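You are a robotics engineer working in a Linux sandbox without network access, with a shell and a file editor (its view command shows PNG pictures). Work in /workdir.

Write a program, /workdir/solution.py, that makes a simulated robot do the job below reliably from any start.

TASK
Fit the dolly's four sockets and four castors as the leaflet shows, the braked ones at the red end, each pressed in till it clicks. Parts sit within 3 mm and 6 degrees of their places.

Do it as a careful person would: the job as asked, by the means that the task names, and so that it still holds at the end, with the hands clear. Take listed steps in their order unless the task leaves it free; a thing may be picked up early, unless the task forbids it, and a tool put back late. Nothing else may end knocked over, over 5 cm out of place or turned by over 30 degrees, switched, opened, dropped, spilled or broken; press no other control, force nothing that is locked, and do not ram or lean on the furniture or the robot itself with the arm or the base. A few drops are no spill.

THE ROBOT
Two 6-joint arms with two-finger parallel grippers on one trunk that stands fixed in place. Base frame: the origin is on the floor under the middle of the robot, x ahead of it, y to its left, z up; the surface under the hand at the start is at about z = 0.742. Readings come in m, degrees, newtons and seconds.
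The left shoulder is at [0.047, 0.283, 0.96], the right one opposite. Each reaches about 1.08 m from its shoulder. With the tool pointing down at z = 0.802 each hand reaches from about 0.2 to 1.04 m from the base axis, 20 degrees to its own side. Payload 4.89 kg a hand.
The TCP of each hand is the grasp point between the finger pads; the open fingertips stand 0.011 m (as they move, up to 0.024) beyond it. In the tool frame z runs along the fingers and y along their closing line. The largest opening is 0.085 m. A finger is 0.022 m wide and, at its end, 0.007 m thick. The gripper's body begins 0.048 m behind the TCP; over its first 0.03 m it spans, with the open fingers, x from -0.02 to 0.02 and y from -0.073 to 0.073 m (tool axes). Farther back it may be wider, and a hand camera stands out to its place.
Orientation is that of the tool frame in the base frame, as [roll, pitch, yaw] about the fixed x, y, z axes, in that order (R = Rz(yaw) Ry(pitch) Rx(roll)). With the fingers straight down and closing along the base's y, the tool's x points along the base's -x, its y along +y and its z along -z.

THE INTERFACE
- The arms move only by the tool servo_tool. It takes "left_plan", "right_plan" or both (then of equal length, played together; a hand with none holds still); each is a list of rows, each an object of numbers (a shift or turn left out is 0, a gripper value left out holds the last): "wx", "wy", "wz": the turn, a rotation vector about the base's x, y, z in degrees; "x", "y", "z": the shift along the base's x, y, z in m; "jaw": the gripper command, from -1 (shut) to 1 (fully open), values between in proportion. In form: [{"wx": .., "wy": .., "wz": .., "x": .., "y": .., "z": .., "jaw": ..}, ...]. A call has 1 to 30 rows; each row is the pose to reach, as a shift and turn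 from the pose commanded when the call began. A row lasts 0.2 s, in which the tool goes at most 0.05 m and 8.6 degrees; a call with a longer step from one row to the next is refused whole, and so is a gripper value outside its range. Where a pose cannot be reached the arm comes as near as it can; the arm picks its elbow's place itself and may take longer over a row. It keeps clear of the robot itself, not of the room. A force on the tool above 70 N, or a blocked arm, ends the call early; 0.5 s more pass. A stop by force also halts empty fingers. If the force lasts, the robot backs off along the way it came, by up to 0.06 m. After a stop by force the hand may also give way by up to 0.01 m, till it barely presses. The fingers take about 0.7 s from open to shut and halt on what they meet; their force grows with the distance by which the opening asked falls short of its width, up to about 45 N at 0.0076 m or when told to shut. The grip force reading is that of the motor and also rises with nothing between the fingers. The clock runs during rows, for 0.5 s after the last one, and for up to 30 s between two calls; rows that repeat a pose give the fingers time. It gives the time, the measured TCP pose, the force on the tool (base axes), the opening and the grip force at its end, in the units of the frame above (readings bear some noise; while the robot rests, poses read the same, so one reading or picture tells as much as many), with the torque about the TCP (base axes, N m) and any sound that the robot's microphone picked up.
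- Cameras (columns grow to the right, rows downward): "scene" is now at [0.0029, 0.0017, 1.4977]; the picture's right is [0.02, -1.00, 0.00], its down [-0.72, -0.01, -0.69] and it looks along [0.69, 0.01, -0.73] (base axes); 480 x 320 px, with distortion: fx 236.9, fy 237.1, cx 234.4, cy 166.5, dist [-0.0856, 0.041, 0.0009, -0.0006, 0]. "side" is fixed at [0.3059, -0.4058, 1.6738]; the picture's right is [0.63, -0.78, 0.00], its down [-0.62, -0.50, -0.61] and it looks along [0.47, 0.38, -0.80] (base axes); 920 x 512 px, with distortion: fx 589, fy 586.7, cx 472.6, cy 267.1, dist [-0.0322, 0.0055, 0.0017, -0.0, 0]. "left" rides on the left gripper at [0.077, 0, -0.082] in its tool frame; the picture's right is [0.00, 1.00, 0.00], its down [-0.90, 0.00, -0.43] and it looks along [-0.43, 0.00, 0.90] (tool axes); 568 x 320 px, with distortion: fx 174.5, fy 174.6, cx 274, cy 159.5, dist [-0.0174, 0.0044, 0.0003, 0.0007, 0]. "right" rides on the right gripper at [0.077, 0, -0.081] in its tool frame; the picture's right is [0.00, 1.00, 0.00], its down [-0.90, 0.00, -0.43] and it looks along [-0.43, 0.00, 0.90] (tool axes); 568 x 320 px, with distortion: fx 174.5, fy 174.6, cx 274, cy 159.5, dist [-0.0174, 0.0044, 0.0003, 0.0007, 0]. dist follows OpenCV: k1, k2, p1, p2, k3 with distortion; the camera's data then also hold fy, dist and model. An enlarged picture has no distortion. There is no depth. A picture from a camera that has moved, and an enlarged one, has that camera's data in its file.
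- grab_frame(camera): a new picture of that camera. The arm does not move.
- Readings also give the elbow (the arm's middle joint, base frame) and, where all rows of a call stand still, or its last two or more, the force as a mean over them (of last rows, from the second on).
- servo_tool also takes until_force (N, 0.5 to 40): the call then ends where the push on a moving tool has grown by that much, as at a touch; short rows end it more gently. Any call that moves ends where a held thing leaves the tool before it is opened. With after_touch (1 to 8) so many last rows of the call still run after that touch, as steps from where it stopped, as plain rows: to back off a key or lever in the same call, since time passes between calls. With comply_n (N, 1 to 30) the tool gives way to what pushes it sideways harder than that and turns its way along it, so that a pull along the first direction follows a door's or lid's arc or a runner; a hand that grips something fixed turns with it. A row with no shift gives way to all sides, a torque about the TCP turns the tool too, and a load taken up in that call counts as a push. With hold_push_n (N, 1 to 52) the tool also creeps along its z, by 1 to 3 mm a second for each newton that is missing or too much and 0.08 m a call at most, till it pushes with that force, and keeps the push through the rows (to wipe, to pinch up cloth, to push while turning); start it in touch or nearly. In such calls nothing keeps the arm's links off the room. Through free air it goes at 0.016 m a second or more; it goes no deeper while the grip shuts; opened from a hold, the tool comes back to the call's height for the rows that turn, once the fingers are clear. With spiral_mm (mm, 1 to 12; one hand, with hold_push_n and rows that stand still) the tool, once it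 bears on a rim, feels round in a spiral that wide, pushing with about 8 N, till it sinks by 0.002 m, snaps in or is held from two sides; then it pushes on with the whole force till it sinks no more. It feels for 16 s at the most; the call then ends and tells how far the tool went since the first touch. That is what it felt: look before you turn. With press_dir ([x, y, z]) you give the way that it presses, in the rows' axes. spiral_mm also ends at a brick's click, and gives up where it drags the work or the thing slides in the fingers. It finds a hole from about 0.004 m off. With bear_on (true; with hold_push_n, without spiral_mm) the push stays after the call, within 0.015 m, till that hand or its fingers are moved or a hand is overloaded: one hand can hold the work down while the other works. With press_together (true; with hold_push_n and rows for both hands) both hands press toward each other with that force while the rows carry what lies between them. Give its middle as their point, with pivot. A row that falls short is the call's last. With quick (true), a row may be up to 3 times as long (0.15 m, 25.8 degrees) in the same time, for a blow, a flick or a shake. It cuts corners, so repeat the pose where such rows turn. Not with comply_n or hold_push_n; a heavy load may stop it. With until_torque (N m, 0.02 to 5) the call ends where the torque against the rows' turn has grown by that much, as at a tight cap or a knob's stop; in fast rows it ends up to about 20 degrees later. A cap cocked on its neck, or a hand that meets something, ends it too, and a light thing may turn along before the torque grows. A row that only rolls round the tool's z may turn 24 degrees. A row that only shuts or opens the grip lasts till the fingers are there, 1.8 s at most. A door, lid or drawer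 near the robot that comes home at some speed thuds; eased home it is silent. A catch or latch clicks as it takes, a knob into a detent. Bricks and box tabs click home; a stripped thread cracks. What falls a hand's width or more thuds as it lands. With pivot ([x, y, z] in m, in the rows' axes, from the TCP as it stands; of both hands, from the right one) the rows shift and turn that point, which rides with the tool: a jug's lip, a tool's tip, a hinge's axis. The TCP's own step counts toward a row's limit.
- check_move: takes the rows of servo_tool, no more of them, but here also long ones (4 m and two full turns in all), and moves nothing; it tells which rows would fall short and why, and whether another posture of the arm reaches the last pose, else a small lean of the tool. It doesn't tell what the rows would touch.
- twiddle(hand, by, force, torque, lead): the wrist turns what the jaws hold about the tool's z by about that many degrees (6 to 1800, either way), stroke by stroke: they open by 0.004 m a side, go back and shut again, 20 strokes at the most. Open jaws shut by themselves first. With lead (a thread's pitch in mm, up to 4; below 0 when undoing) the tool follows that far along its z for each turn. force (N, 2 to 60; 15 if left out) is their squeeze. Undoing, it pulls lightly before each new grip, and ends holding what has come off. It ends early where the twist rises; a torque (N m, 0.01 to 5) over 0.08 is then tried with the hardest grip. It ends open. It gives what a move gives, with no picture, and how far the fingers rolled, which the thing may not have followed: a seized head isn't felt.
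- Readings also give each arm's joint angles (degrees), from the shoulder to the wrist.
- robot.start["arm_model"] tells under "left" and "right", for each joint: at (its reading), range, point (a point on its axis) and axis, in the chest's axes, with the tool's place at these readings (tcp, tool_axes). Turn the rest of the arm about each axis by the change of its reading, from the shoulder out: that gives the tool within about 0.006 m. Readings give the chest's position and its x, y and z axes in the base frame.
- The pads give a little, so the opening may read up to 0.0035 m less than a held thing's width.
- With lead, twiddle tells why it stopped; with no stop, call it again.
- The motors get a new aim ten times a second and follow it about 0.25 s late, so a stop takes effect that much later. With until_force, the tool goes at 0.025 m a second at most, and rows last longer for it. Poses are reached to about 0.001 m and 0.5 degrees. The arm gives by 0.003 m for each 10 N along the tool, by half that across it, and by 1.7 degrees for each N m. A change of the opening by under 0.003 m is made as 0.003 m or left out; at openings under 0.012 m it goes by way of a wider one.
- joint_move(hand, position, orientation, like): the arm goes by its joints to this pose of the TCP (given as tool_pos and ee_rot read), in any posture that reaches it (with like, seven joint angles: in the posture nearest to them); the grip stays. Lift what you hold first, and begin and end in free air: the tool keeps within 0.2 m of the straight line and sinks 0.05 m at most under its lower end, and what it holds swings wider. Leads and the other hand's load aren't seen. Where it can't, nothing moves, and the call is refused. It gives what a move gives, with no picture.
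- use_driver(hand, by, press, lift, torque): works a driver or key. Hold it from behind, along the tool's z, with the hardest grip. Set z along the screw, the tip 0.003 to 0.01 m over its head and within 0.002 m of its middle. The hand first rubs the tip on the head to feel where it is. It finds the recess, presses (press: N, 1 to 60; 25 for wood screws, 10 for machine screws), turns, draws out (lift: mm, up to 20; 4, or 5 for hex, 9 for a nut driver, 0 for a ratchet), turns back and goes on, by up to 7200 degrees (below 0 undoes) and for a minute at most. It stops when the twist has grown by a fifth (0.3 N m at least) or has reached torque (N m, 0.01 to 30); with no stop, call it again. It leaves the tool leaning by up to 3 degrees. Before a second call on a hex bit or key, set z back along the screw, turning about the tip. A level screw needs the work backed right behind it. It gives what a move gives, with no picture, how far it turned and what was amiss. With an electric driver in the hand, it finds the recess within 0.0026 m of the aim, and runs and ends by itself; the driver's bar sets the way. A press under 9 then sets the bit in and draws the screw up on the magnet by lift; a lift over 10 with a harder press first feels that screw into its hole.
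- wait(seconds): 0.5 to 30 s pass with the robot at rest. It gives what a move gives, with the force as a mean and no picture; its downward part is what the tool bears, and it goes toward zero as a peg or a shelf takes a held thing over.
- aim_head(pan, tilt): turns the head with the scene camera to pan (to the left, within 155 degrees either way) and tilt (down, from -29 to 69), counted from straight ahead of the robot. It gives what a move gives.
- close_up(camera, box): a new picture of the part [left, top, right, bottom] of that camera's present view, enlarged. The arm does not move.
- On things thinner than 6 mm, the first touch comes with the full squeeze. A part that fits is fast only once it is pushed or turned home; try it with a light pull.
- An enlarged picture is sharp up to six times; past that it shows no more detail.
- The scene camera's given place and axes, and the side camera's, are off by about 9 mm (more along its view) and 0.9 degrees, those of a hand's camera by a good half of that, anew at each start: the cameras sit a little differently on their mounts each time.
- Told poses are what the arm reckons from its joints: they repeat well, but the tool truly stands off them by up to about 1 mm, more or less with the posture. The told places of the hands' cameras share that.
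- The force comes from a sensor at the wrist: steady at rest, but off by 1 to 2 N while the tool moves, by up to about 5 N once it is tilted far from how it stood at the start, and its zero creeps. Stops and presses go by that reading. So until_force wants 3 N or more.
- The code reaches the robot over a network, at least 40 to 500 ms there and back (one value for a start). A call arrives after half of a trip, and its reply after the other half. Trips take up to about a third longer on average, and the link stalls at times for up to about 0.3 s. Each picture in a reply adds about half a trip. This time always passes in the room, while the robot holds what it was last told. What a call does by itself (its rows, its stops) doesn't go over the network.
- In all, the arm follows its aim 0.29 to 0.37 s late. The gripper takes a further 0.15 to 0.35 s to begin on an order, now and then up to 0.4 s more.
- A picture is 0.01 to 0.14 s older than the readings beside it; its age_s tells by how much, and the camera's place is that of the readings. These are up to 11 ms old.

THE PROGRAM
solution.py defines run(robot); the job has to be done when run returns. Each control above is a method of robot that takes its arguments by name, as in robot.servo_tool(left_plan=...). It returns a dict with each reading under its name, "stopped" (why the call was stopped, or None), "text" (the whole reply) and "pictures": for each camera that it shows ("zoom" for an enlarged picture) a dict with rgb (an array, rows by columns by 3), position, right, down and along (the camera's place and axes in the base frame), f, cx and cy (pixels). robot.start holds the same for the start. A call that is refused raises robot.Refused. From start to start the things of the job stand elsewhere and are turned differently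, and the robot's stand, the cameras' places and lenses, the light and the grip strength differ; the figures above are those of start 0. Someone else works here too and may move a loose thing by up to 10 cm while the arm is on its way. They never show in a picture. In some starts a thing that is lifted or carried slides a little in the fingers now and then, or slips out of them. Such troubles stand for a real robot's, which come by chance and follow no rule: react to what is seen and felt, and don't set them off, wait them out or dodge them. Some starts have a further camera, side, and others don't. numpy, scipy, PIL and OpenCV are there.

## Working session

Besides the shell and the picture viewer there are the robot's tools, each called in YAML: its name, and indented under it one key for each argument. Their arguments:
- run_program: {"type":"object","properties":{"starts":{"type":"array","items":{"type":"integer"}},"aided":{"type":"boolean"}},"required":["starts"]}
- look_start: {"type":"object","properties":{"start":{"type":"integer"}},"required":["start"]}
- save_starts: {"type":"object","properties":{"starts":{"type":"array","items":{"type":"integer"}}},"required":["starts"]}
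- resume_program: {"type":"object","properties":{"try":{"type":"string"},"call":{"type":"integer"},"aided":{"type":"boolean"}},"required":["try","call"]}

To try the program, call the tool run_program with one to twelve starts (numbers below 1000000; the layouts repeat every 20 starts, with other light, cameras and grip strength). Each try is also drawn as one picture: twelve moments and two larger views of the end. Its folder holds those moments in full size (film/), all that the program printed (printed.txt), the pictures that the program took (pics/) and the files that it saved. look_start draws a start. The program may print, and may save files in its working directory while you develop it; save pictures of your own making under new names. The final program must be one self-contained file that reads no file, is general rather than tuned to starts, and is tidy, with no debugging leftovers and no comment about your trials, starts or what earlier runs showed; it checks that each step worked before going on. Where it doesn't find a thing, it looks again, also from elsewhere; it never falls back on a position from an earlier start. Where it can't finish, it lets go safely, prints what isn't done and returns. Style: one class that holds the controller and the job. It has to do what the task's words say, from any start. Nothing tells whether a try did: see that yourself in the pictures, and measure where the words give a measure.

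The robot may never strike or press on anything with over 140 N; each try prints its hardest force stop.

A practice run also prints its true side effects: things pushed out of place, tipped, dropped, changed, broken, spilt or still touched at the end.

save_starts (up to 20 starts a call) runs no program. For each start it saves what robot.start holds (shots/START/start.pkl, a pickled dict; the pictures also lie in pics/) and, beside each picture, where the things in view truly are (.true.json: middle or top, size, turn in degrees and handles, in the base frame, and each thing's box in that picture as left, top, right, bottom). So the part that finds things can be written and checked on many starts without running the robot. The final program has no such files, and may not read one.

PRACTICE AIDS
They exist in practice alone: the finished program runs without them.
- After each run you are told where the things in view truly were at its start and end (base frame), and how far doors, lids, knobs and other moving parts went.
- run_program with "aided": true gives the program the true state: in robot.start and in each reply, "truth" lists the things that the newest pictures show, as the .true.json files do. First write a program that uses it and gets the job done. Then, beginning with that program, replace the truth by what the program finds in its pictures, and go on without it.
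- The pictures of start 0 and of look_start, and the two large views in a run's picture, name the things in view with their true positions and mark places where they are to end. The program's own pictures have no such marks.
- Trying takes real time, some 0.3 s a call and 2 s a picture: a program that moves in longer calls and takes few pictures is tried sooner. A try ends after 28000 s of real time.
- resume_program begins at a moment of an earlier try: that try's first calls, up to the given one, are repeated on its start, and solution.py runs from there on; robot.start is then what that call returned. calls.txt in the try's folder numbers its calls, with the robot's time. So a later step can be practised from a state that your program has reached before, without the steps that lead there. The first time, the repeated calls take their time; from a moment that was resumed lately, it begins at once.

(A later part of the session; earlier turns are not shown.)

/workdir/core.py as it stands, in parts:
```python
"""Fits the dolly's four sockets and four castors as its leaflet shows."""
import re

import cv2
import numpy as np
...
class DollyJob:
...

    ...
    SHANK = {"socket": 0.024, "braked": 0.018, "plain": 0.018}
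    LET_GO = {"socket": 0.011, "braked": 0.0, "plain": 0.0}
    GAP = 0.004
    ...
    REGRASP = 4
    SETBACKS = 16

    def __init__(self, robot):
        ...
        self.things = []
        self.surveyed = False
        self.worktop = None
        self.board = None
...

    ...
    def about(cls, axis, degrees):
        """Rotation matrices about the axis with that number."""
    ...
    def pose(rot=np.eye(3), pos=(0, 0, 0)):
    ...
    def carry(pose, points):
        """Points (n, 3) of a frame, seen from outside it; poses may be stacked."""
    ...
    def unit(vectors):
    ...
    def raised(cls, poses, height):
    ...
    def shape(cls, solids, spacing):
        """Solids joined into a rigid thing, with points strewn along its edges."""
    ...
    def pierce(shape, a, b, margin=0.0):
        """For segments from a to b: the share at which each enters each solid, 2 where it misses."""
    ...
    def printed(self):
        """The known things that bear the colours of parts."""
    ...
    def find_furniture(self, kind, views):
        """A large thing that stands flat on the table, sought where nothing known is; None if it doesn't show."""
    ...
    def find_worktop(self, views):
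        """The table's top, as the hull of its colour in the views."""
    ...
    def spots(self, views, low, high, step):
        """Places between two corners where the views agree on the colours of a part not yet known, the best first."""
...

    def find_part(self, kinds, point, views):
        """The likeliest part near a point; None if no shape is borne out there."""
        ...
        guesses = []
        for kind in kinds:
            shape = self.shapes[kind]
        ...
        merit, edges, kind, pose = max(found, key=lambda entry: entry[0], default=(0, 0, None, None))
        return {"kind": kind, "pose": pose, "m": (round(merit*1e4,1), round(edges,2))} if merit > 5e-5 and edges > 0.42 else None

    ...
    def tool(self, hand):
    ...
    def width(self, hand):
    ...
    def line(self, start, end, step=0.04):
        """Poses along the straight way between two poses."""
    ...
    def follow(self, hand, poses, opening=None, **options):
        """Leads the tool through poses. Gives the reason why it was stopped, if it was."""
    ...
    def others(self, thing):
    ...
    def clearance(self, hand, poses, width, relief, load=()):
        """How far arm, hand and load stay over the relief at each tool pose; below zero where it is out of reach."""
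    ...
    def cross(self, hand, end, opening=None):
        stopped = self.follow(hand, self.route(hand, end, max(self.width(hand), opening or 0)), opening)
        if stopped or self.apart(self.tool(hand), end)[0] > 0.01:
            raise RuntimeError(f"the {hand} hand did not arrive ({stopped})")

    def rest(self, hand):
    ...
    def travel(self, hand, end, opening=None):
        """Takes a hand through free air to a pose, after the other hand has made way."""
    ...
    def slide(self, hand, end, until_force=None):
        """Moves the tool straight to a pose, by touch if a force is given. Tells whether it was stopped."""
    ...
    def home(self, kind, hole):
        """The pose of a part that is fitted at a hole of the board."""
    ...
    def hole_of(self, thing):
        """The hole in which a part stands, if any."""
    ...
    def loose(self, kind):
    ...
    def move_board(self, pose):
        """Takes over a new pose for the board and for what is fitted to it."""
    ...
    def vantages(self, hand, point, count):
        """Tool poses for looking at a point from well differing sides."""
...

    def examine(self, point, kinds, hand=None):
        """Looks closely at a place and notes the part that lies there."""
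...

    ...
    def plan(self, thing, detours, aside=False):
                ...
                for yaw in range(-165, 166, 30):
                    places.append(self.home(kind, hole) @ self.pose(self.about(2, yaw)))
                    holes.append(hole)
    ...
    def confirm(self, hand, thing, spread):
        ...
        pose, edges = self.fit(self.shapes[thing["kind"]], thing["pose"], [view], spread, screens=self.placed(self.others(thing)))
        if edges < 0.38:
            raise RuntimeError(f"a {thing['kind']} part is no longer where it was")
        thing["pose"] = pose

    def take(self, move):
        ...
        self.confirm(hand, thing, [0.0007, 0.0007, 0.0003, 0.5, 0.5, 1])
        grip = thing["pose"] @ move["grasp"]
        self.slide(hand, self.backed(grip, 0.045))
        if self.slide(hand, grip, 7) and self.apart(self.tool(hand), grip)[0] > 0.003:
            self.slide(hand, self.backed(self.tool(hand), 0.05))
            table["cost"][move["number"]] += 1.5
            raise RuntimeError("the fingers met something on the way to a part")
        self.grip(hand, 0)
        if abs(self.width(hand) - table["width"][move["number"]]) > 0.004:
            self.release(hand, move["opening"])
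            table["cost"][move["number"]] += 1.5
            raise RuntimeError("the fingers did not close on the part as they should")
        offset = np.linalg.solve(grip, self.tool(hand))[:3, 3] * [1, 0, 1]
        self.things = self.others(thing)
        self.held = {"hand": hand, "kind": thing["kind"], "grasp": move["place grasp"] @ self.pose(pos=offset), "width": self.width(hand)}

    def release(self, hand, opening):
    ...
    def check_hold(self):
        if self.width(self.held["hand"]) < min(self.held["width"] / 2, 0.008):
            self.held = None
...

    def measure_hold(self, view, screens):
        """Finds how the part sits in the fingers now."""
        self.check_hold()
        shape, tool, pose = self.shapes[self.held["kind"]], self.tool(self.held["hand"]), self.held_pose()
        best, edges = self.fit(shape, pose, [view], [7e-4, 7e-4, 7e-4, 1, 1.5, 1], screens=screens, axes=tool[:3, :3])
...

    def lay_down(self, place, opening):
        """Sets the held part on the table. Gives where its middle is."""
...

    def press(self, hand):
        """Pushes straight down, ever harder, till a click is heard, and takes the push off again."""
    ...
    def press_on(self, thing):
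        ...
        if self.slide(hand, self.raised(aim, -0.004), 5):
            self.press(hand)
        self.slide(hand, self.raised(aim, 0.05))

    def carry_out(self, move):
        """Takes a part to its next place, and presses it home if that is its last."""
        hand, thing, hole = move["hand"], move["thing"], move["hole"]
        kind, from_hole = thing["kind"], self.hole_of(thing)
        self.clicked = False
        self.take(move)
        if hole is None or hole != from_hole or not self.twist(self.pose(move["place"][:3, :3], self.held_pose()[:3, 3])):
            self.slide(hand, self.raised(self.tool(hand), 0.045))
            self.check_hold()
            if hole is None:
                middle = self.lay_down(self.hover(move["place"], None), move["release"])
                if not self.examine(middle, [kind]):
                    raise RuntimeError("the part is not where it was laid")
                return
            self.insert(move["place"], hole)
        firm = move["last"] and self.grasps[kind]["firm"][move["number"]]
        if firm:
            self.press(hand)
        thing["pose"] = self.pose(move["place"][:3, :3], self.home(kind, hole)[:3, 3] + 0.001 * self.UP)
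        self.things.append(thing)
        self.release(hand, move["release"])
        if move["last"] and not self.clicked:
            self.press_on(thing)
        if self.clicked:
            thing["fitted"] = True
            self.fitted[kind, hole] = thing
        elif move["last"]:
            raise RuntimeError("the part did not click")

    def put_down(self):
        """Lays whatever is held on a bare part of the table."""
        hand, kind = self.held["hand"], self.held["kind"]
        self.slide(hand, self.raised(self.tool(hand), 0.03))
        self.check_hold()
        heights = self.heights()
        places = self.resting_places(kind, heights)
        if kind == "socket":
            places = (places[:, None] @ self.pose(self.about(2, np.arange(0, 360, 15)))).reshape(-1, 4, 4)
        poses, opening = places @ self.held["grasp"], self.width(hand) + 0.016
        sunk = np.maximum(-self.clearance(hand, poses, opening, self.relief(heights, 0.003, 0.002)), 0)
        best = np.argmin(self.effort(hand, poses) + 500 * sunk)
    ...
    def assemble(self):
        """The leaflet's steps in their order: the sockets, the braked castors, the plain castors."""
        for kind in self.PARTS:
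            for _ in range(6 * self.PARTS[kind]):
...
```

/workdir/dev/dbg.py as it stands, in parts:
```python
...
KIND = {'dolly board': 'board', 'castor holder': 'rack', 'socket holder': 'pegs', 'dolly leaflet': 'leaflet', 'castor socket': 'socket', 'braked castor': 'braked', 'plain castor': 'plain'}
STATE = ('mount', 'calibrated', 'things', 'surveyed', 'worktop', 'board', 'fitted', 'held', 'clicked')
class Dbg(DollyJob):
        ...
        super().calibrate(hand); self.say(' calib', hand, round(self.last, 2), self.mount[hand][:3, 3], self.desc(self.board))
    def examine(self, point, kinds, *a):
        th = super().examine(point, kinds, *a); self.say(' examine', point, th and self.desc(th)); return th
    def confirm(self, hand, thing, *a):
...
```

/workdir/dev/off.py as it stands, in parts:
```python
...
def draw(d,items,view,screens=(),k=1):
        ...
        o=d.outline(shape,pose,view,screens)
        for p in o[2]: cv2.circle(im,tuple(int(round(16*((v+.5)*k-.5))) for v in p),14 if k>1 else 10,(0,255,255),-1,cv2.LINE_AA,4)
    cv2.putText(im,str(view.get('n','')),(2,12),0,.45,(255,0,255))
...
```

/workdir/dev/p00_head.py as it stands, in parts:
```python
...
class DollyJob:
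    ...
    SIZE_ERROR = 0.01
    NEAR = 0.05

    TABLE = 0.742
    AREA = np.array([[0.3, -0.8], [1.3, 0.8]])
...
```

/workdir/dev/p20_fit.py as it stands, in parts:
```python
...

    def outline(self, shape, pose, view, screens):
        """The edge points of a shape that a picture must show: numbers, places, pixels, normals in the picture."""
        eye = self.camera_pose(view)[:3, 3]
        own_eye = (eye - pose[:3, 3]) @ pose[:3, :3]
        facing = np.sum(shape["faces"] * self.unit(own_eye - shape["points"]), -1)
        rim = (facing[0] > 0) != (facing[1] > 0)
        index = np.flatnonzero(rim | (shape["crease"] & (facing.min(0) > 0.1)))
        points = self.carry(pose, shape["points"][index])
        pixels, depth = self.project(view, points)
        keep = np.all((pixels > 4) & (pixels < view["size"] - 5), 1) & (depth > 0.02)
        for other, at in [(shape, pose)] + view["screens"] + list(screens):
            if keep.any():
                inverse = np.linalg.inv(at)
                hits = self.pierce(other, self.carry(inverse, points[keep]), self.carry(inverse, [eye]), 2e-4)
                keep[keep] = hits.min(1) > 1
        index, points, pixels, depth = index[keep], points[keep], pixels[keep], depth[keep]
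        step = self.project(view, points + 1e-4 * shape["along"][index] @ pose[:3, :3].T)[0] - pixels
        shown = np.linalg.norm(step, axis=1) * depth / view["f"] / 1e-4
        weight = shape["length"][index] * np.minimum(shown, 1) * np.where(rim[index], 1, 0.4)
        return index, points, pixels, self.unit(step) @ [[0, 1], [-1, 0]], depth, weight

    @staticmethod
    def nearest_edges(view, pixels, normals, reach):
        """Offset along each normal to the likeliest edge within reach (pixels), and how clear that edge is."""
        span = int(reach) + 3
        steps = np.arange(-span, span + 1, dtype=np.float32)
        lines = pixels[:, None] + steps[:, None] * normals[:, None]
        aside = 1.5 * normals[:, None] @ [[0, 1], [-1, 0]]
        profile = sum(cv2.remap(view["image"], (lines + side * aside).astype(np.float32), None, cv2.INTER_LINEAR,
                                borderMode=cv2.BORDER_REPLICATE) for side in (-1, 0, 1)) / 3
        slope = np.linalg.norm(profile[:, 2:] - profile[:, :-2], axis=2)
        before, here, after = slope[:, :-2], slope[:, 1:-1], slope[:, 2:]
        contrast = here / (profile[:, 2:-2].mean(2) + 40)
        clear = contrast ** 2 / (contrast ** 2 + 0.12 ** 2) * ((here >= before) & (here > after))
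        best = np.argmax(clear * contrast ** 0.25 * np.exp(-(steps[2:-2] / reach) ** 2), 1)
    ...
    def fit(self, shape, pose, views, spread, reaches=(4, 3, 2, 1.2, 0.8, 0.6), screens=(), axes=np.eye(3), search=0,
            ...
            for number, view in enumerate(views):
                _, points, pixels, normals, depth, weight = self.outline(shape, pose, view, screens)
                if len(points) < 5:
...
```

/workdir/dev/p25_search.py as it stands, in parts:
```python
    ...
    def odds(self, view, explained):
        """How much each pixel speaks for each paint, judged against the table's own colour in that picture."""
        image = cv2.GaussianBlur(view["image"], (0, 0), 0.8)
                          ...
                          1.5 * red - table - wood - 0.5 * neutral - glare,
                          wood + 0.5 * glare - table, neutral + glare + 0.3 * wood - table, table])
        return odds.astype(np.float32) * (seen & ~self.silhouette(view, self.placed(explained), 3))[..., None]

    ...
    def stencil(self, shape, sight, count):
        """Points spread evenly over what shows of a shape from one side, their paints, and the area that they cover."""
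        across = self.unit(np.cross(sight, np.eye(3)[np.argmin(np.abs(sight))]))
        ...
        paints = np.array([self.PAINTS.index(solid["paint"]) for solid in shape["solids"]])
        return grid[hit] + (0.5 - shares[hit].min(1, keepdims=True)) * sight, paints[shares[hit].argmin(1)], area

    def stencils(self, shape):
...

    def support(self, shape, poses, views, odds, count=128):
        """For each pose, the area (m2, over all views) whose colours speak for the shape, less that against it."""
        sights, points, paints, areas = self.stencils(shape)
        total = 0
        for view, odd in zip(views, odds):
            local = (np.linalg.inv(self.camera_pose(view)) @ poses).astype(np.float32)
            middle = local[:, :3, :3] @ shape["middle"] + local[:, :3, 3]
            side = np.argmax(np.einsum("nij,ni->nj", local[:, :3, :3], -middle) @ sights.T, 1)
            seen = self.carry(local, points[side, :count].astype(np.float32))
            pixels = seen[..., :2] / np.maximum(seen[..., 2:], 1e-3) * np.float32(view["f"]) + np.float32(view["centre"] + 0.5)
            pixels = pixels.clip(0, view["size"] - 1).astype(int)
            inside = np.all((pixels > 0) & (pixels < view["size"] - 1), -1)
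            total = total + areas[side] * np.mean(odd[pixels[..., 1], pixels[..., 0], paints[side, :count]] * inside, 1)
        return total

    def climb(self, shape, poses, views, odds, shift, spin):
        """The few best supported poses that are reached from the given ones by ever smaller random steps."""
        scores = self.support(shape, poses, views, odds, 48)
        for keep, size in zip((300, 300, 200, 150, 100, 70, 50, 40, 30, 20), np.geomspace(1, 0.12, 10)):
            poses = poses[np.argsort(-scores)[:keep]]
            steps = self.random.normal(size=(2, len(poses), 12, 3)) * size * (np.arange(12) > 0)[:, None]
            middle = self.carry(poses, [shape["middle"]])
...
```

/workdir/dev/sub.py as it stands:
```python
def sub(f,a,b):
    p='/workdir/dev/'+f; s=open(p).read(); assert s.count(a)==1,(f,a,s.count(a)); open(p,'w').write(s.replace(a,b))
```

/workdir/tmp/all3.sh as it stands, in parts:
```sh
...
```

```bash
cd /workdir; python3 - <<'E'
import sys; sys.path.insert(0,'/workdir/dev')
from sub import sub
sub('p20_fit.py','''    def outline(self, shape, pose, view, screens):
        """The edge points of a shape that a picture must show: numbers, places, pixels, normals in the picture."""
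        eye = self.camera_pose(view)[:3, 3]
        own_eye = (eye - pose[:3, 3]) @ pose[:3, :3]
        facing = np.sum(shape["faces"] * self.unit(own_eye - shape["points"]), -1)
        rim = (facing[0] > 0) != (facing[1] > 0)
        index = np.flatnonzero(rim | (shape["crease"] & (facing.min(0) > 0.1)))
        points = self.carry(pose, shape["points"][index])
        pixels, depth = self.project(view, points)
        keep = np.all((pixels > 4) & (pixels < view["size"] - 5), 1) & (depth > 0.02)
        for other, at in [(shape, pose)] + view["screens"] + list(screens):
            if keep.any():
                inverse = np.linalg.inv(at)
                hits = self.pierce(other, self.carry(inverse, points[keep]), self.carry(inverse, [eye]), 2e-4)
                keep[keep] = hits.min(1) > 1
        index, points, pixels, depth = index[keep], points[keep], pixels[keep], depth[keep]
        step = self.project(view, points + 1e-4 * shape["along"][index] @ pose[:3, :3].T)[0] - pixels
        shown = np.linalg.norm(step, axis=1) * depth / view["f"] / 1e-4
        weight = shape["length"][index] * np.minimum(shown, 1) * np.where(rim[index], 1, 0.4)
        return index, points, pixels, self.unit(step) @ [[0, 1], [-1, 0]], depth, weight
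''','''    def open_edges(self, shape, eye):
        """The edge points of a shape that show from an eye in its own frame, their directions and their weights."""
        sights = self.unit(eye - shape["points"])
        facing = np.sum(shape["faces"] * sights, -1)
        rim = (facing[0] > 0) != (facing[1] > 0)
        weight = shape["length"] * np.linalg.norm(np.cross(shape["along"], sights), axis=1) * np.where(rim, 1, 0.4)
        shown = rim | (shape["crease"] & (facing.min(0) > 0.1))
        shown[shown] = self.pierce(shape, shape["points"][shown], [eye], 2e-4).min(1) > 1
        return shape["points"][shown], shape["along"][shown], weight[shown]

    def outline(self, shape, pose, view, screens):
        """The edge points of a shape that a picture must show: places, pixels, normals in the picture, depths, weights."""
        eye = self.camera_pose(view)[:3, 3]
        points, along, weight = self.open_edges(shape, (eye - pose[:3, 3]) @ pose[:3, :3])
        points = self.carry(pose, points)
        pixels, depth = self.project(view, points)
        keep = np.all((pixels > 4) & (pixels < view["size"] - 5), 1) & (depth > self.NEAR)
        for other, at in view["screens"] + list(screens):
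            if keep.any():
                inverse = np.linalg.inv(at)
                keep[keep] = self.pierce(other, self.carry(inverse, points[keep]), self.carry(inverse, [eye]), 2e-4).min(1) > 1
        step = self.project(view, points + 1e-4 * along @ pose[:3, :3].T)[0] - pixels
        return [values[keep] for values in (points, pixels, self.unit(step) @ [[0, 1], [-1, 0]], depth, weight)]
''')
sub('p20_fit.py','_, points, pixels, normals, depth, weight = self.outline','points, pixels, normals, depth, weight = self.outline')
sub('p20_fit.py','''    @staticmethod
    def best_shift(view, pixels, normals, weight, reach):
        """The shift within reach (pixels) that lays an outline best on like-directed edges."""
        step = max(reach / 12, 1.0)
        image = view["image"]
        gx, gy = (cv2.Sobel(image, cv2.CV_32F, *order) / (4 * image.mean(2, keepdims=True) + 160) for order in ((1, 0), (0, 1)))
        xx, yy, xy = (gx * gx).sum(2), (gy * gy).sum(2), (gx * gy).sum(2)
        field = cv2.GaussianBlur(np.dstack([xx - yy, 2 * xy]) / (xx + yy + 0.2 ** 2)[..., None], (0, 0), 0.7 * step)
''','''    @staticmethod
    def edge_field(view, blur):
        """How clearly an edge runs by each pixel, as a vector at twice the angle of its normal."""
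        image = view["image"]
        gx, gy = (cv2.Sobel(image, cv2.CV_32F, *order) / (4 * image.mean(2, keepdims=True) + 160) for order in ((1, 0), (0, 1)))
        xx, yy, xy = (gx * gx).sum(2), (gy * gy).sum(2), (gx * gy).sum(2)
        return cv2.GaussianBlur(np.dstack([xx - yy, 2 * xy]) / (xx + yy + 0.2 ** 2)[..., None], (0, 0), blur)

    def best_shift(self, view, pixels, normals, weight, reach):
        """The shift within reach (pixels) that lays an outline best on like-directed edges."""
        step = max(reach / 12, 1.0)
        field = self.edge_field(view, 0.7 * step)
''')
sub('p25_search.py','''neutral + glare + 0.3 * wood - table, table])''','''neutral + glare + 0.3 * wood - table, table, self.edge_field(view, 2.5)])''')
sub('p25_search.py','''"""How much each pixel speaks for each paint, judged against the table's own colour in that picture."""''','''"""How much each pixel speaks for each paint, judged against the table's colour there; then the edge field."""''')
sub('p25_search.py','''        """Points spread evenly over what shows of a shape from one side, their paints, and the area that they cover."""''','''        """What shows of a shape from one side: points spread over it, their paints, its area; edge points, their directions."""''')
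sub('p25_search.py','''        return grid[hit] + (0.5 - shares[hit].min(1, keepdims=True)) * sight, paints[shares[hit].argmin(1)], area
''','''        edges, along, weight = self.open_edges(shape, 2 * sight)
        picks = np.searchsorted(np.cumsum(weight) / weight.sum(), np.arange(count) * 0.618034 % 1)
        points = grid[hit] + (0.5 - shares[hit].min(1, keepdims=True)) * sight
        return np.float32(points), paints[shares[hit].argmin(1)], area, np.float32(edges[picks]), np.float32(along[picks])
''')
s=open('dev/p25_search.py').read()
a=s.index('    def support');b=s.index('    def climb')
s=s[:a]+'''    def support(self, shape, poses, views, odds, count=128):
        """For each pose, the area (m2, over all views) for which colours and edges speak, less that against it."""
        sights, points, paints, areas, edges, along = self.stencils(shape)
        total = 0
        for view, odd in zip(views, odds):
            local = np.float32(np.linalg.inv(self.camera_pose(view)) @ poses)
            middle = local[:, :3, :3] @ shape["middle"] + local[:, :3, 3]
            side = np.argmax(np.einsum("nij,ni->nj", local[:, :3, :3], -middle) @ sights.T, 1)
            seen = self.carry(local, np.concatenate([points[side, :count], edges[side, :count]], 1))
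            seen = seen[..., :2] / np.maximum(seen[..., 2:], 1e-3)
            pixels = (seen * np.float32(view["f"]) + np.float32(view["centre"] + 0.5)).clip(0, view["size"] - 1).astype(int)
            columns, rows = np.moveaxis(pixels * np.all(pixels % (view["size"] - 1), -1, keepdims=True), -1, 0)
            colour = odd[rows[:, :count], columns[:, :count], paints[side, :count]]
            field = odd[rows[:, count:], columns[:, count:], -2:]
            run = along[side, :count] @ np.swapaxes(local[:, :3, :3], 1, 2)
            x, y = np.moveaxis(run[..., :2] - seen[:, count:] * run[..., 2:], -1, 0)
            edge = (field[..., 0] * (y * y - x * x) - field[..., 1] * 2 * x * y) / (x * x + y * y + 1e-6)
            total = total + areas[side] * np.mean(colour + self.EW * edge, 1)
        return total

'''+s[b:]
open('dev/p25_search.py','w').write(s)
sub('p25_search.py','''        return odds.astype(np.float32) * (seen & ~self.silhouette(view, self.placed(explained), 3))[..., None]''','''        seen[0, 0] = False
        return odds.astype(np.float32) * (seen & ~self.silhouette(view, self.placed(explained), 3))[..., None]''')
sub('p00_head.py','''    NEAR = 0.05
''','''    NEAR = 0.05
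    EW = 2.0
''')
E
sed -i 's/for p in o\[2\]/for p in o[1]/' dev/off.py; ./build.sh zz_run.py; time python3 tmp/s3.py 207:4 110:2 116:2 119:3
```

```text
207:4 0 159.0 [-6. -3. 30.] 1
    plain sup 46.6 -> 38.6 0.66 tilt 1 ytilt 90 [ 0. -2.  1.]
    plain sup 46.5 -> 23.4 0.51 tilt 64 ytilt 91 [ 8. -6.  6.]
    plain sup 43.8 -> 18.4 0.42 tilt 96 ytilt 91 [11. -7. 15.]
  = ((np.float64(42.3), np.float64(0.68)), 1, array([-0., -2.,  1.]))
    plain sup 52.2 -> 41.3 0.69 tilt 0 ytilt 90 [-0. -2.  1.]
    plain sup 45.3 -> 22.1 0.50 tilt 62 ytilt 91 [ 8. -5.  6.]
    plain sup 38.7 -> 7.9 0.20 tilt 172 ytilt 86 [ 2. -9. 19.]
  = ((np.float64(42.3), np.float64(0.68)), 1, array([-0., -2.,  1.]))
110:2 22 -104.0 [ 0. -3. 24.] 1
    plain sup 95.1 -> 59.0 0.62 tilt 19 ytilt 90 [-1. -2.  0.]
    plain sup 73.6 -> 22.1 0.31 tilt 67 ytilt 99 [  1. -11.  -0.]
    plain sup 70.5 -> 13.8 0.21 tilt 148 ytilt 64 [ 1. -5.  7.]
  = ((np.float64(59.9), np.float64(0.63)), 20, array([-1., -2., -0.]))
    plain sup 88.2 -> 59.8 0.63 tilt 20 ytilt 90 [-1. -2. -0.]
    plain sup 71.5 -> 14.4 0.22 tilt 153 ytilt 64 [ 3. -4. -0.]
    plain sup 70.6 -> 15.8 0.24 tilt 144 ytilt 76 [ 1. -5.  8.]
  = ((np.float64(59.8), np.float64(0.63)), 20, array([-1., -2., -0.]))
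116:2 0 -104.0 [ 0.  3. 21.] 1
    plain sup 74.2 -> 54.7 0.72 tilt 0 ytilt 90 [-0.  1.  2.]
    plain sup 63.7 -> 43.9 0.67 tilt 51 ytilt 90 [1. 7. 5.]
    plain sup 63.5 -> 27.1 0.43 tilt 20 ytilt 84 [ 1. -6. -9.]
  = ((np.float64(54.8), np.float64(0.73)), 0, array([-0.,  1.,  2.]))
    plain sup 68.2 -> 34.0 0.53 tilt 4 ytilt 86 [1. 0. 2.]
    plain sup 66.5 -> 43.9 0.65 tilt 46 ytilt 90 [1. 5. 4.]
    plain sup 66.4 -> 37.0 0.56 tilt 25 ytilt 87 [-0. -6.  2.]
  = ((np.float64(54.9), np.float64(0.73)), 0, array([-0.,  1.,  2.]))
119:3 92 36.0 [21. -9. -1.] 2
    plain sup 90.3 -> 79.1 0.79 tilt 92 ytilt 3 [-1. -2.  0.]
    plain sup 74.1 -> 64.5 0.65 tilt 90 ytilt 0 [-1. -2. -1.]
    plain sup 73.4 -> 24.8 0.36 tilt 67 ytilt 30 [ 1. -3. -8.]
  = ((np.float64(79.2), np.float64(0.79)), 92, array([-1., -2.,  0.]))
    plain sup 93.1 -> 79.3 0.79 tilt 92 ytilt 3 [-1. -2.  0.]
    plain sup 77.0 -> 30.5 0.38 tilt 88 ytilt 29 [-1. -3. -4.]
    plain sup 74.8 -> 27.6 0.34 tilt 95 ytilt 17 [ 0. -1. -1.]
  = ((np.float64(79.3), np.float64(0.79)), 92, array([-1., -2.,  0.]))
real	0m38.093s
user	0m57.128s
sys	0m0.362s
```

```bash
cd /workdir; time bash tmp/all3.sh
```

```text
218 ['board ?', 'leaflet ?', 'rack ?', 'pegs ?'] [array([ 0.683 , -0.052 ,  0.7637]), array([ 0.939 , -0.0496,  0.8745]), array([ 0.5497, -0.3649,  0.754 ]), array([0.7274, 0.2662, 0.756 ])]
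201 ['board (0, 0)', 'leaflet (2, 0)', 'rack (0, 0)', 'pegs (1, -1)'] 10 
    4:16 7:21 7:42 7:26 5:7 2:2 1:3 0:0 6:18 3:2
    s24.9,0.76 0/+0 0.4 | s22,0.72 0/+0 0.4 | s25.3,0.77 0/+0 0.5 | s22.9,0.78 0/+0 0.5 | b85.5,0.71 3/-1 1.0 | p45.1,0.7 0/+1 1.8 | b99.7,0.69 90/+1 0.8 | p66.6,0.75 92/+0 1.6 5
205 ['board (1, 0)', 'leaflet (3, 0)', 'rack (1, 0)', 'pegs (1, 0)'] 10 
    4:13 5:5 6:8 7:6 2:3 3:2 0:0 1:2 2:38
    s23.7,0.75 0/+0 0.9 | s22.6,0.8 0/+0 0.9 | s26.7,0.81 0/+0 1.3 | s26.7,0.83 0/+0 0.8 | b106.8,0.75 90/+1 1.1 | p54.1,0.72 0/+0 1.4 | b74.3,0.71 25/+0 1.4 | p46.4,0.72 0/+0 1.6 5
207 ['board (1, 0)', 'leaflet (5, 0)', 'rack (2, 0)', 'pegs (2, 0)'] 11 
    6:14 4:6 5:23 5:9 7:27 1:2 0:4 2:2 3:4 7:22
    s25.6,0.77 0/+0 1.0 | s21.7,0.8 0/+0 1.1 | s18.3,0.7 78/+0 1.4 | s20.2,0.78 0/+0 0.9 | p42.4,0.68 0/+1 2.3 | b86,0.74 3/+0 1.4 | b104.9,0.75 92/+0 1.7 | p60,0.74 92/+0 1.3 6
209 ['board (0, 0)', 'leaflet (2, 0)', 'rack (0, 0)', 'pegs (0, 0)'] 11 
    5:15 7:17 4:10 6:28 1:0 0:0 6:21 2:2 3:2
    s23.4,0.75 0/+0 0.9 | s24.5,0.79 0/+0 0.6 | s24.7,0.76 0/+0 0.9 | s19.1,0.67 78/+1 0.7 | b84.3,0.71 3/-1 1.2 | p77.9,0.71 92/+0 1.3 | p81.6,0.76 92/+0 2.0 | b114.8,0.75 90/+1 1.0 5
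211 ['board (1, 0)', 'leaflet (2, 0)', 'rack (1, 0)', 'pegs (0, 0)'] 11 
    5:12 6:8 7:2 1:2 4:10 0:2 2:5 3:7
    s26.2,0.8 0/+0 1.5 | s23,0.77 0/+0 1.2 | s27.4,0.81 0/+0 1.5 | s16.1,0.57 78/+1 1.8 | b97.2,0.73 90/+0 1.7 | p75.4,0.72 92/+0 2.0 | p45.3,0.68 0/+0 1.6 | b87.4,0.69 1/+0 1.4 5
104 ['board (1, 0)', 'leaflet ?', 'rack (2, 0)', 'pegs (0, 0)'] 10 
    6:19 5:29 4:33 7:30 3:6 0:1 2:2 7:25 1:17 1:8 1:1
    b113,0.78 90/+0 2.2 | b108.7,0.76 90/+0 1.8 | p106,0.77 87/+0 2.6 | p75.4,0.74 92/+1 2.2 | s26.2,0.9 0/+0 1.0 | s25.5,0.85 0/+0 1.0 | s27.4,0.84 0/+0 1.0 | s26.5,0.86 0/+0 1.0 4
212 ['board (1, 0)', 'leaflet (4, 0)', 'rack (0, 0)', 'pegs (3, 0)'] 10 
    4:29 5:18 7:4 6:29 2:2 3:3 1:3 0:11 0:37 2:219 4:116
    s24.9,0.79 180/+0 1.0 | s25.4,0.79 0/+0 1.3 | s25.7,0.81 0/+0 1.2 | s27.6,0.85 0/+0 1.3 | b79.7,0.72 105/+0 1.2 | p73.6,0.72 92/+0 1.4 | b98.8,0.73 91/+0 1.3 | p54.1,0.76 0/+0 0.9 4
213 ['board (1, 0)', 'leaflet (2, 0)', 'rack (0, 0)', 'pegs (1, 0)'] 10 
    7:15 5:3 4:7 0:3 3:0 2:1 6:49 6:34 6:40 5:60 1:5 1:9 2:18
    s27.9,0.84 0/+0 1.1 | s21.9,0.82 0/+0 1.1 | s26.8,0.84 0/+0 1.5 | s25.3,0.81 0/+0 1.3 | p74.3,0.72 92/+0 1.3 | b82.4,0.74 25/+1 1.3 | p71.1,0.73 92/+0 1.7 | b81.9,0.72 105/+0 1.8 5
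215 ['board (1, 0)', 'leaflet (2, 0)', 'rack (0, 0)', 'pegs (2, 0)'] 11 
    5:18 4:33 7:9 4:18 6:31 2:2 3:2 0:2 1:3 4:27 6:29 4:176 1:41
    s26.3,0.8 0/+0 1.2 | s27.7,0.83 0/+0 1.2 | s28,0.84 0/+0 1.3 | s28.8,0.83 0/+0 1.1 | b103.1,0.76 90/+1 2.4 | p91.4,0.74 92/+0 0.6 | p93.3,0.79 92/+0 0.2 | b77.5,0.7 25/+0 1.6 6
217 ['board (0, 0)', 'leaflet (3, -1)', 'rack (0, 0)', 'pegs (1, 0)'] 11 
    6:14 4:10 7:24 5:22 1:4 0:0 2:9 3:6 1:168 0:39 4:140
    s28.9,0.85 0/+0 1.4 | s28.5,0.84 0/+0 1.1 | s28.2,0.86 0/+0 0.7 | s20.5,0.71 78/+0 1.3 | b94.2,0.72 3/-1 1.1 | p79.1,0.69 92/+0 1.7 | b110.6,0.71 90/+1 1.5 | p86.6,0.73 92/+0 0.7 5
110 ['board (0, 0)', 'leaflet (2, 0)', 'rack (1, 0)', 'pegs (1, 0)'] 11 
    6:20 4:9 5:8 0:3 1:1 7:19 3:4 2:1 7:45 7:28 2:241 5:263 5:277 3:43
    b118.3,0.7 90/+1 0.8 | b73.6,0.69 3/-2 2.3 | p59.9,0.63 22/-2 2.2 | p84,0.78 92/+1 1.2 | s28.2,0.87 0/+0 0.7 | s27.8,0.84 0/+0 0.7 | s24.9,0.83 0/+0 0.7 | s22.1,0.75 78/+0 0.8 4
116 ['board (0, 0)', 'leaflet ?', 'rack (1, 0)', 'pegs (1, 0)'] 11 
    4:8 6:12 7:29 2:4 1:2 3:3 5:21 5:17 5:53 0:2
    b80.7,0.74 3/+0 1.9 | b122.8,0.75 90/+1 2.0 | p54.9,0.73 0/+0 2.4 | p57.8,0.73 92/+0 2.0 | s30.4,0.9 0/+0 0.5 | s25.8,0.79 180/+0 0.9 | s23.7,0.77 78/+0 0.6 | s28.6,0.88 0/+0 0.6 4
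119 ['board (1, 0)', 'leaflet ?', 'rack (0, 0)', 'pegs (2, 1)'] 11 
    4:17 6:26 5:5 5:27 7:23 3:2 1:2 0:4 2:18 2:2
    b115.8,0.74 106/+0 1.8 | b116.6,0.74 90/+1 2.4 | p82.6,0.76 92/+0 0.7 | p79.3,0.79 92/+0 2.1 | s23.8,0.87 0/+0 1.5 | s27.1,0.87 0/+0 1.5 | s25.4,0.87 0/+0 1.4 | s18.9,0.86 0/+0 1.6 4
real	5m22.012s
user	9m52.862s
sys	0m2.106s
```

```bash
cd /workdir; cat > tmp/s4.py <<'E'
import sys; sys.path.insert(0,'/workdir/tmp')
from t3 import *
for s in map(int,sys.argv[1:]):
    d,V,ALL,S,PV,M=load(s);d.mount.update(M);d.things=pickle.load(open(f'tmp/things{s}.pkl','rb'));d.board=d.things[0];d.find_worktop(S)
    out=[]
    for th in d.things[4:]:
        sh=d.shapes[th['kind']];odds=[d.odds(v,[d.things[1]]) for v in S]
        full=[np.any(o!=0,2,keepdims=True)*np.float32([1]*7+[0,0]) for o in odds]
        P=d.pose(pos=[(0,0,0),(.004,0,0),(0,.01,0),(.03,.03,0)])@th['pose']
        out.append(th['kind'][0]+'/'.join('%.1f'%x for x in d.support(sh,P,S,odds)/d.support(sh,P,S,full)))
    print(s,' '.join(out),len(d.spots(S,*d.AREA,.004)))
    best=[]
    J=d.judge
    def judge(*a):
        r=J(*a);best.append(r);return r
    d.judge=judge;out=[]
    for i in range(0,len(PV),3):
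        vs=PV[i:i+3];c=np.array(vs[0]['part']['centre']);sp=d.spots(vs,c-.07,c+.07,.003)
        for p in sp[:1]:
            best.clear();d.find_part(list(d.PARTS),p,vs)
            if best:
                m,e,k,P=max(best,key=lambda r:r[0]);out.append('%s %.1f %.2f'%(k,m*1e4,e))
    print('    false:',out,flush=True)
print({k:d.stencils(d.shapes[k])[3].mean()*1e4 for k in d.PARTS})
E
export OMP_NUM_THREADS=1 OPENBLAS_NUM_THREADS=1; (python3 tmp/s4.py 201 205 207 209 211 104 > tmp/o1 2>&1 &  python3 tmp/s4.py 212 213 215 217 110 116 119 > tmp/o2 2>&1; wait); cat tmp/o1 tmp/o2
```

```text
201 s0.7/0.5/0.0/-1.0 s0.7/0.5/-0.2/-1.0 s0.8/0.6/-0.1/-1.1 s0.5/0.3/-0.2/-0.9 b1.5/1.3/0.9/-0.8 p1.1/1.0/0.7/-0.7 b1.2/1.1/0.4/-0.8 p1.0/1.0/0.5/-0.7 0
    false: []
205 s0.7/0.6/-0.1/-1.0 s0.6/0.5/-0.1/-1.0 s0.9/0.7/-0.1/-1.0 s0.7/0.5/-0.2/-1.0 b1.3/1.1/0.5/-0.6 p1.1/0.9/0.6/-0.6 b1.5/1.1/0.8/-0.7 p0.9/0.7/0.7/-0.6 0
    false: []
207 s0.8/0.7/-0.0/-1.0 s0.7/0.7/-0.1/-1.0 s0.4/0.4/-0.1/-1.0 s0.7/0.6/-0.1/-1.0 p0.7/0.6/-0.1/-0.9 b1.7/1.3/1.0/-0.5 b1.3/1.2/0.4/-0.6 p1.1/0.9/0.3/-0.7 0
    false: ['braked 2.0 0.28']
209 s0.7/0.6/0.1/-1.0 s0.5/0.4/-0.1/-1.0 s0.5/0.4/-0.0/-1.0 s0.1/0.1/-0.4/-1.0 b1.4/1.2/0.9/-0.7 p1.2/1.0/0.8/-0.6 p0.9/0.7/0.2/-0.6 b1.3/1.1/0.7/-0.6 0
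    false: []
211 s0.9/0.8/0.1/-1.0 s0.7/0.6/-0.1/-1.0 s0.8/0.6/0.1/-1.0 s0.7/0.6/-0.3/-1.0 b1.1/0.7/0.2/-0.5 p1.3/1.3/0.7/-0.7 p1.1/0.8/0.6/-0.6 b1.4/1.1/0.4/-0.3 0
    false: ['plain 1.0 0.31']
104 b1.5/1.1/0.6/-0.6 b1.4/1.0/0.6/-0.5 p1.1/1.0/0.4/-0.6 p1.1/0.9/0.6/-0.4 s0.6/0.4/-0.2/-1.0 s0.7/0.7/-0.4/-1.0 s0.7/0.6/-0.2/-1.0 s0.8/0.6/-0.1/-1.0 0
    false: []
{'socket': np.float64(7.4146946008396215), 'braked': np.float64(27.009841248325024), 'plain': np.float64(23.925926022738825)}
212 s0.7/0.6/-0.5/-1.0 s0.6/0.5/-0.2/-1.0 s0.7/0.6/-0.2/-1.2 s0.6/0.6/-0.2/-1.0 b1.3/1.2/0.4/-0.5 p1.3/1.1/0.5/-0.7 b1.4/1.0/0.6/-0.6 p1.0/0.7/0.5/-0.6 2
    false: []
213 s0.8/0.7/0.0/-1.0 s0.8/0.7/-0.4/-0.9 s0.6/0.4/-0.1/-1.0 s0.7/0.6/-0.1/-1.0 p1.1/0.9/0.4/-0.7 b1.2/1.0/0.2/-0.7 p1.0/0.8/0.6/-0.6 b1.1/0.9/0.4/-0.5 0
    false: []
215 s0.8/0.7/-0.1/-1.0 s0.8/0.7/-0.0/-1.0 s0.9/0.7/-0.0/-1.0 s0.8/0.7/0.0/-1.0 b1.5/1.2/0.3/-0.6 p1.4/1.3/0.5/-0.7 p1.2/0.9/0.6/-0.3 b1.1/1.0/0.7/-0.9 1
    false: []
217 s0.9/0.8/0.2/-1.0 s1.0/0.8/0.1/-1.0 s1.0/0.8/0.2/-1.1 s0.6/0.5/-0.3/-1.0 b1.5/1.2/1.2/-0.6 p1.3/1.1/0.7/-0.4 b1.6/1.2/0.7/-0.5 p1.3/1.1/0.4/-0.5 2
    false: []
110 b1.5/1.1/0.6/-0.6 b1.3/1.1/0.9/-0.5 p1.1/1.0/0.8/-0.7 p0.8/0.5/0.8/-0.6 s0.7/0.6/-0.0/-1.0 s0.8/0.7/0.1/-1.0 s0.7/0.6/-0.1/-0.9 s0.5/0.5/-0.3/-1.0 3
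    false: ['plain 3.4 0.27', 'plain 4.2 0.30']
116 b1.2/0.9/0.8/-0.4 b1.0/0.9/0.4/-0.7 p0.7/0.5/0.3/-0.7 p0.9/0.8/0.4/-0.6 s0.8/0.6/0.2/-1.0 s0.8/0.7/-0.2/-1.0 s0.6/0.5/-0.0/-1.0 s0.8/0.6/-0.2/-0.9 0
    false: []
119 b1.6/1.3/0.8/-0.4 b1.4/1.1/0.5/-0.6 p1.0/0.9/0.7/-0.3 p0.9/0.8/0.3/-0.6 s0.4/0.2/-0.2/-1.0 s0.4/0.2/-0.3/-1.0 s0.4/0.2/-0.2/-1.0 s0.7/0.5/-0.2/-1.0 0
    false: []
{'socket': np.float64(7.4146946008396215), 'braked': np.float64(27.009841248325024), 'plain': np.float64(23.925926022738825)}
```

```bash
cd /workdir; python3 - <<'E'
import sys; sys.path.insert(0,'/workdir/dev')
from sub import sub
sub('p25_search.py','''{"kind": kind, "pose": pose, "m": (round(merit*1e4,1), round(edges,2))} if merit > 5e-5 and edges > 0.42 else None''','''{"kind": kind, "pose": pose} if merit > 2.6e-4 * len(views) and edges > 0.45 else None''')
sub('p25_search.py','self.EW * edge','2 * edge')
sub('p00_head.py','''    EW = 2.0
''','')
sub('p00_head.py','''"braked": 0.0, "plain": 0.0}''','''"braked": 0.003, "plain": 0.003}
    PROBES = [(0, 0)] + [(0.0014, turn) for turn in range(0, 360, 60)] + [(0.0028, turn) for turn in range(30, 360, 60)]''')
sub('p00_head.py','SETBACKS = 16','SETBACKS = 7')
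sub('p00_head.py','''        self.surveyed = False
''','''        self.surveys = 0
        self.surveyed = False
''')
s=open('dev/p50_look.py').read()
a=s.index('    def examine')
s=s[:a]+'''    def examine(self, point):
        """Looks closely at a place and notes the part that lies there."""
        hand = "left" if point[1] > 0 else "right"
        views = [self.look(hand, pose, point, 0.07) for pose in self.vantages(hand, point, 3)]
        spots = self.spots(views, point - 0.045, point + 0.045, 0.003) if views else []
        thing = self.find_part(min(spots, key=lambda spot: np.linalg.norm(spot - point)), views) if len(spots) else None
        if thing:
            self.things.append(thing)
            for holder in self.things:
                if holder["kind"] in ("rack", "pegs") and np.linalg.norm(self.middle(holder) - point) < 0.16:
                    self.settle(holder, views, (3, 2, 1, 0.7))
        return thing

    def missing(self):
        """How many parts have not been seen."""
        return sum(max(count - sum(thing["kind"] == kind for thing in self.things), 0) for kind, count in self.PARTS.items())

    def furnish(self, views):
        """Finds the table's edge and the large things on it, and keeps the known parts that still show."""
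        before, self.things = self.things, []
        self.find_worktop(views)
        for kind in ("board", "leaflet", "rack", "pegs"):
            thing = self.find_furniture(kind, views)
            if thing is None and kind in ("leaflet", "board"):
                self.things = before
                raise RuntimeError(f"the {kind} was not found")
            self.things += [thing] if thing else []
        self.board = self.things[0]
        self.things += self.fitted.values()
        self.move_board(self.board["pose"])
        odds = [self.odds(view, self.printed()) for view in views]
        self.things += [thing for thing in before if thing["kind"] in self.PARTS and not thing.get("fitted")
                        and self.support(self.shapes[thing["kind"]], thing["pose"][None], views, odds)[0] > 4e-4]

    def survey(self):
        """Finds the board, the holders, the leaflet and every loose part."""
        self.surveyed = False
        self.surveys += 1
        views = self.overview(self.surveys - 1)
        self.furnish(views)
        for hand in sorted(self.SIDE.keys() - self.calibrated, reverse=True):
            self.calibrate(hand)
            if self.calibrated == self.SIDE.keys():
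                self.furnish(views)
        visited, side = [], 1
        while self.missing() and len(visited) < 14:
            spots = [spot for spot in self.spots(views, *self.AREA, 0.004)
                     if all(np.linalg.norm((spot - place)[:2]) > 0.02 for place in visited)]
            if not spots:
                break
            visited.append(next((spot for spot in spots[:self.missing()] if spot[1] * side > 0), spots[0]))
            side = np.sign(visited[-1][1])
            self.examine(visited[-1])
        self.surveyed = True

'''
open('dev/p50_look.py','w').write(s)
sub('p25_search.py','def find_part(self, kinds, point, views)','def find_part(self, point, views)')
sub('p25_search.py','for kind in kinds:','for kind in self.PARTS:')
sub('p60_plan.py','places.append(self.home(kind, hole) @ self.pose(self.about(2, yaw)))','places.append(self.home(kind, hole) @ self.pose(self.about(2, yaw), self.LET_GO[kind] * self.UP))')
sub('p70_job.py','''        if edges < 0.38:
''','''        if edges < 0.42:
            self.things = self.others(thing)
''')
sub('p70_job.py','''            table["cost"][move["number"]] += 1.5
            raise RuntimeError("the fingers met something on the way to a part")
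        self.grip(hand, 0)
        if abs(self.width(hand) - table["width"][move["number"]]) > 0.004:
            self.release(hand, move["opening"])
            table["cost"][move["number"]] += 1.5
            raise RuntimeError("the fingers did not close on the part as they should")
        offset = np.linalg.solve(grip, self.tool(hand))[:3, 3] * [1, 0, 1]
        self.things = self.others(thing)
''','''            table["cost"][move["number"]] += 1.5
            raise RuntimeError("the fingers met something on the way to a part")
        self.grip(hand, 0)
        if abs(self.width(hand) - table["width"][move["number"]]) > 0.004:
            self.release(hand, move["opening"])
            table["cost"][move["number"]] += 1.5
            raise RuntimeError("the fingers did not close on the part as they should")
        offset = np.linalg.solve(grip, self.tool(hand))[:3, 3] * [1, 0, 1]
''')
sub('p70_job.py','''        grip = thing["pose"] @ move["grasp"]
''','''        self.things = self.others(thing)
        grip = thing["pose"] @ move["grasp"]
''')
s=open('dev/p70_job.py').read()
a=s.index('    def lay_down');b=s.index('    def press(')
s=s[:a]+'''    def lay_down(self, opening):
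        """Lowers the held part till it touches, and lets go. Gives where its middle is."""
        hand, shape = self.held["hand"], self.shapes[self.held["kind"]]
        self.slide(hand, self.raised(self.tool(hand), self.TABLE - 0.002 - self.carry(self.held_pose(), shape["corners"])[:, 2].min()), 4)
        middle = self.carry(self.held_pose(), [shape["middle"]])[0]
        self.release(hand, opening)
        return middle

    def insert(self, place, hole):
        """Lowers the held part into a hole, and probes round about if it meets the rim."""
        hand, kind = self.held["hand"], self.held["kind"]
        rim = self.SHANK[kind] - self.LET_GO[kind]
        for probes in (self.PROBES[:7], self.PROBES):
            place = self.hover(place, hole)
            self.slide(hand, self.raised(place @ self.held["grasp"], rim + 0.014))
            for distance, turn in probes:
                aim = self.pose(pos=self.about(2, turn) @ [distance, 0, 0]) @ place @ self.held["grasp"]
                if distance:
                    self.follow(hand, np.array([self.raised(self.tool(hand), 0.004), self.raised(aim, height + 0.004)]))
                self.slide(hand, aim, 10)
                self.check_hold()
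                height = (self.tool(hand) - aim)[2, 3]
                if height < rim - 0.009:
                    return
                if height > rim + 0.004:
                    break
            self.slide(hand, self.raised(self.tool(hand), 0.03))
        raise RuntimeError("the part does not go into its hole")

    def twist(self, rot):
        """Turns the held castor in its socket. Tells whether the hand was free to do that."""
        hand, now = self.held["hand"], self.held_pose()
        short = np.degrees(np.arctan2(*(rot.T @ now[:3, 0])[1::-1]))
        relief = self.relief(self.heights(), 0.002, 0)
        for turn in (short, short - np.copysign(360, short)):
            rots = rot @ self.about(2, np.linspace(turn, 0, int(abs(turn) / 6) + 2))
            way = self.pose(rots, now[:3, 3] + 0.002 * self.UP) @ self.held["grasp"]
            if self.clearance(hand, way, self.width(hand), relief, self.load(hand)[:0]).min() > 0:
                if self.follow(hand, np.concatenate([self.line(self.tool(hand), way[0]), way[1:]])):
                    raise RuntimeError("the castor could not be turned")
                return True
        return False

'''+s[b:]
s=s.replace(', self.load(hand)[:0])',')')
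a=s.index('    def carry_out')
s=s[:a]+'''    def carry_out(self, move):
        """Takes a part to its next place, and presses it home if that is its last."""
        hand, thing, hole = move["hand"], move["thing"], move["hole"]
        kind, rot, in_place = thing["kind"], move["place"][:3, :3], hole is not None and hole == self.hole_of(thing)
        self.take(move)
        if not (in_place and self.twist(rot)):
            self.slide(hand, self.raised(self.tool(hand), 0.045))
            self.check_hold()
            if hole is None:
                place = self.hover(move["place"], None)
                self.slide(hand, self.raised(place @ self.held["grasp"], 0.015))
                if not self.examine(self.lay_down(move["release"])):
                    raise RuntimeError("the part is not where it was laid")
                return
            self.insert(move["place"], hole)
        if move["last"] and self.grasps[kind]["firm"][move["number"]] and self.slide(hand, self.raised(self.tool(hand), -0.014), 6):
            self.press(hand)
        thing["pose"] = self.pose(rot, self.home(kind, hole)[:3, 3] + 0.001 * self.UP)
        self.things.append(thing)
        self.note_click(thing)
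        self.release(hand, move["release"])
        if move["last"] and not thing.get("fitted"):
            self.press_on(thing)

    def note_click(self, thing):
        """Counts a part as fitted if a click was heard since it was taken up."""
        if self.clicked:
            hole = self.hole_of(thing)
            thing.update(fitted=True, pose=self.home(thing["kind"], hole))
            self.fitted[thing["kind"], hole] = thing
            self.clicked = False

    def put_down(self):
        """Lays whatever is held on a bare part of the table, or else where it is."""
        hand, kind = self.held["hand"], self.held["kind"]
        heights = self.heights()
        places = self.resting_places(kind, heights)
        if kind == "socket":
            places = (places[:, None] @ self.pose(self.about(2, np.arange(0, 360, 15)))).reshape(-1, 4, 4)
        poses, opening = places @ self.held["grasp"], self.width(hand) + 0.016
        sunk = np.maximum(-self.clearance(hand, poses, opening, self.relief(heights, 0.003, 0.002)), 0)
        with suppress(RuntimeError):
            self.check_hold()
            self.slide(hand, self.raised(self.tool(hand), 0.03))
            self.travel(hand, self.raised(poses[np.argmin(np.minimum(self.effort(hand, poses), 20) + 500 * sunk)], 0.05))
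        if self.held:
            self.lay_down(opening)

    # ------------------------------------------------------------------ the job

    def undone(self):
        """The kind and the hole of each part that is still to be fitted, in the leaflet's order."""
        return [(kind, hole) for kind, holes in self.HOMES.items() for hole in holes if (kind, hole) not in self.fitted]

    def assemble(self):
        """The leaflet's steps in their order: the sockets, the braked castors, the plain castors."""
        for _ in range(40):
            if not self.undone():
                return
            kind, self.clicked = self.undone()[0][0], False
            standing = [thing for thing in self.loose("socket") if self.hole_of(thing) is not None]
            if standing:
                self.press_on(standing[0])
            elif self.loose(kind):
                self.carry_out(self.next_move(kind))
            else:
                raise RuntimeError(f"a {kind} part was not found")

    def run(self):
        setbacks = 0
        while self.undone() and setbacks < self.SETBACKS:
            count = len(self.fitted)
            try:
                if self.held:
                    self.put_down()
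                self.survey()
                self.assemble()
            except (RuntimeError, self.robot.Refused) as setback:
                print(f"Setback: {setback}.")
            setbacks = 1 if len(self.fitted) > count else setbacks + 1
        with suppress(RuntimeError, self.robot.Refused):
            if self.held:
                self.put_down()
        for hand in self.SIDE:
            with suppress(RuntimeError, self.robot.Refused):
                self.rest(hand)
        for kind, hole in self.undone():
            print(f"Not done: the {kind} part at hole {hole + 1} is not fitted.")
'''
open('dev/p70_job.py','w').write(s)
sub('p70_job.py','''            self.press(hand)
        self.slide(hand, self.raised(aim, 0.05))
''','''            self.press(hand)
        thing["pose"] = before
        self.note_click(thing)
        self.slide(hand, self.raised(aim, 0.05))
        if not thing.get("fitted"):
            raise RuntimeError("the part did not click")
''')
sub('p00_head.py','import re\n','import re\nfrom contextlib import suppress\n')
sub('p40_room.py','''        if stopped or self.apart''','''        self.check_hold()
        if stopped or self.apart''')
sub('p70_job.py','''        if self.width(self.held["hand"]) < min(self.held["width"] / 2, 0.008):''','''        if self.held and self.width(self.held["hand"]) < min(self.held["width"] / 2, 0.008):''')
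sub('dbg.py','''    def examine(self, point, kinds, *a):
        th = super().examine(point, kinds, *a)''','''    def examine(self, point, *a):
        th = super().examine(point, *a)''')
sub('dbg.py',"'surveyed', 'worktop'","'surveys', 'surveyed', 'worktop'")
E
sed -i 's/find_part(list(d.PARTS),/find_part(/; s/,.%g,%g.%r\[.m.\],/,"",/' tmp/t3.py tmp/s3.py tmp/s4.py
cat > dev/zd.py <<'E'
def run(robot):
    import io, contextlib
    out = io.StringIO()
    with contextlib.redirect_stdout(out):
        d = Dbg(robot); d.go()
    open('notes.txt', 'w').write(out.getvalue())
    lines = out.getvalue().split('\n')
    print('\n'.join(l[:150] for l in lines if l.startswith(('Setback', 'Not done', 'Traceback')) or 'Error' in l or ' END ' in l and 0))
E
./build.sh dbg.py zd.py; python3 -c "import solution"; grep -n "def check_hold" -A5 core.py
```

```text
1166:    def check_hold(self):
1167-        if self.held and self.width(self.held["hand"]) < min(self.held["width"] / 2, 0.008):
1168-            self.held = None
1169-            raise RuntimeError("the part has slipped out of the fingers")
1170-
1171-    def measure_hold(self, view, screens):
```

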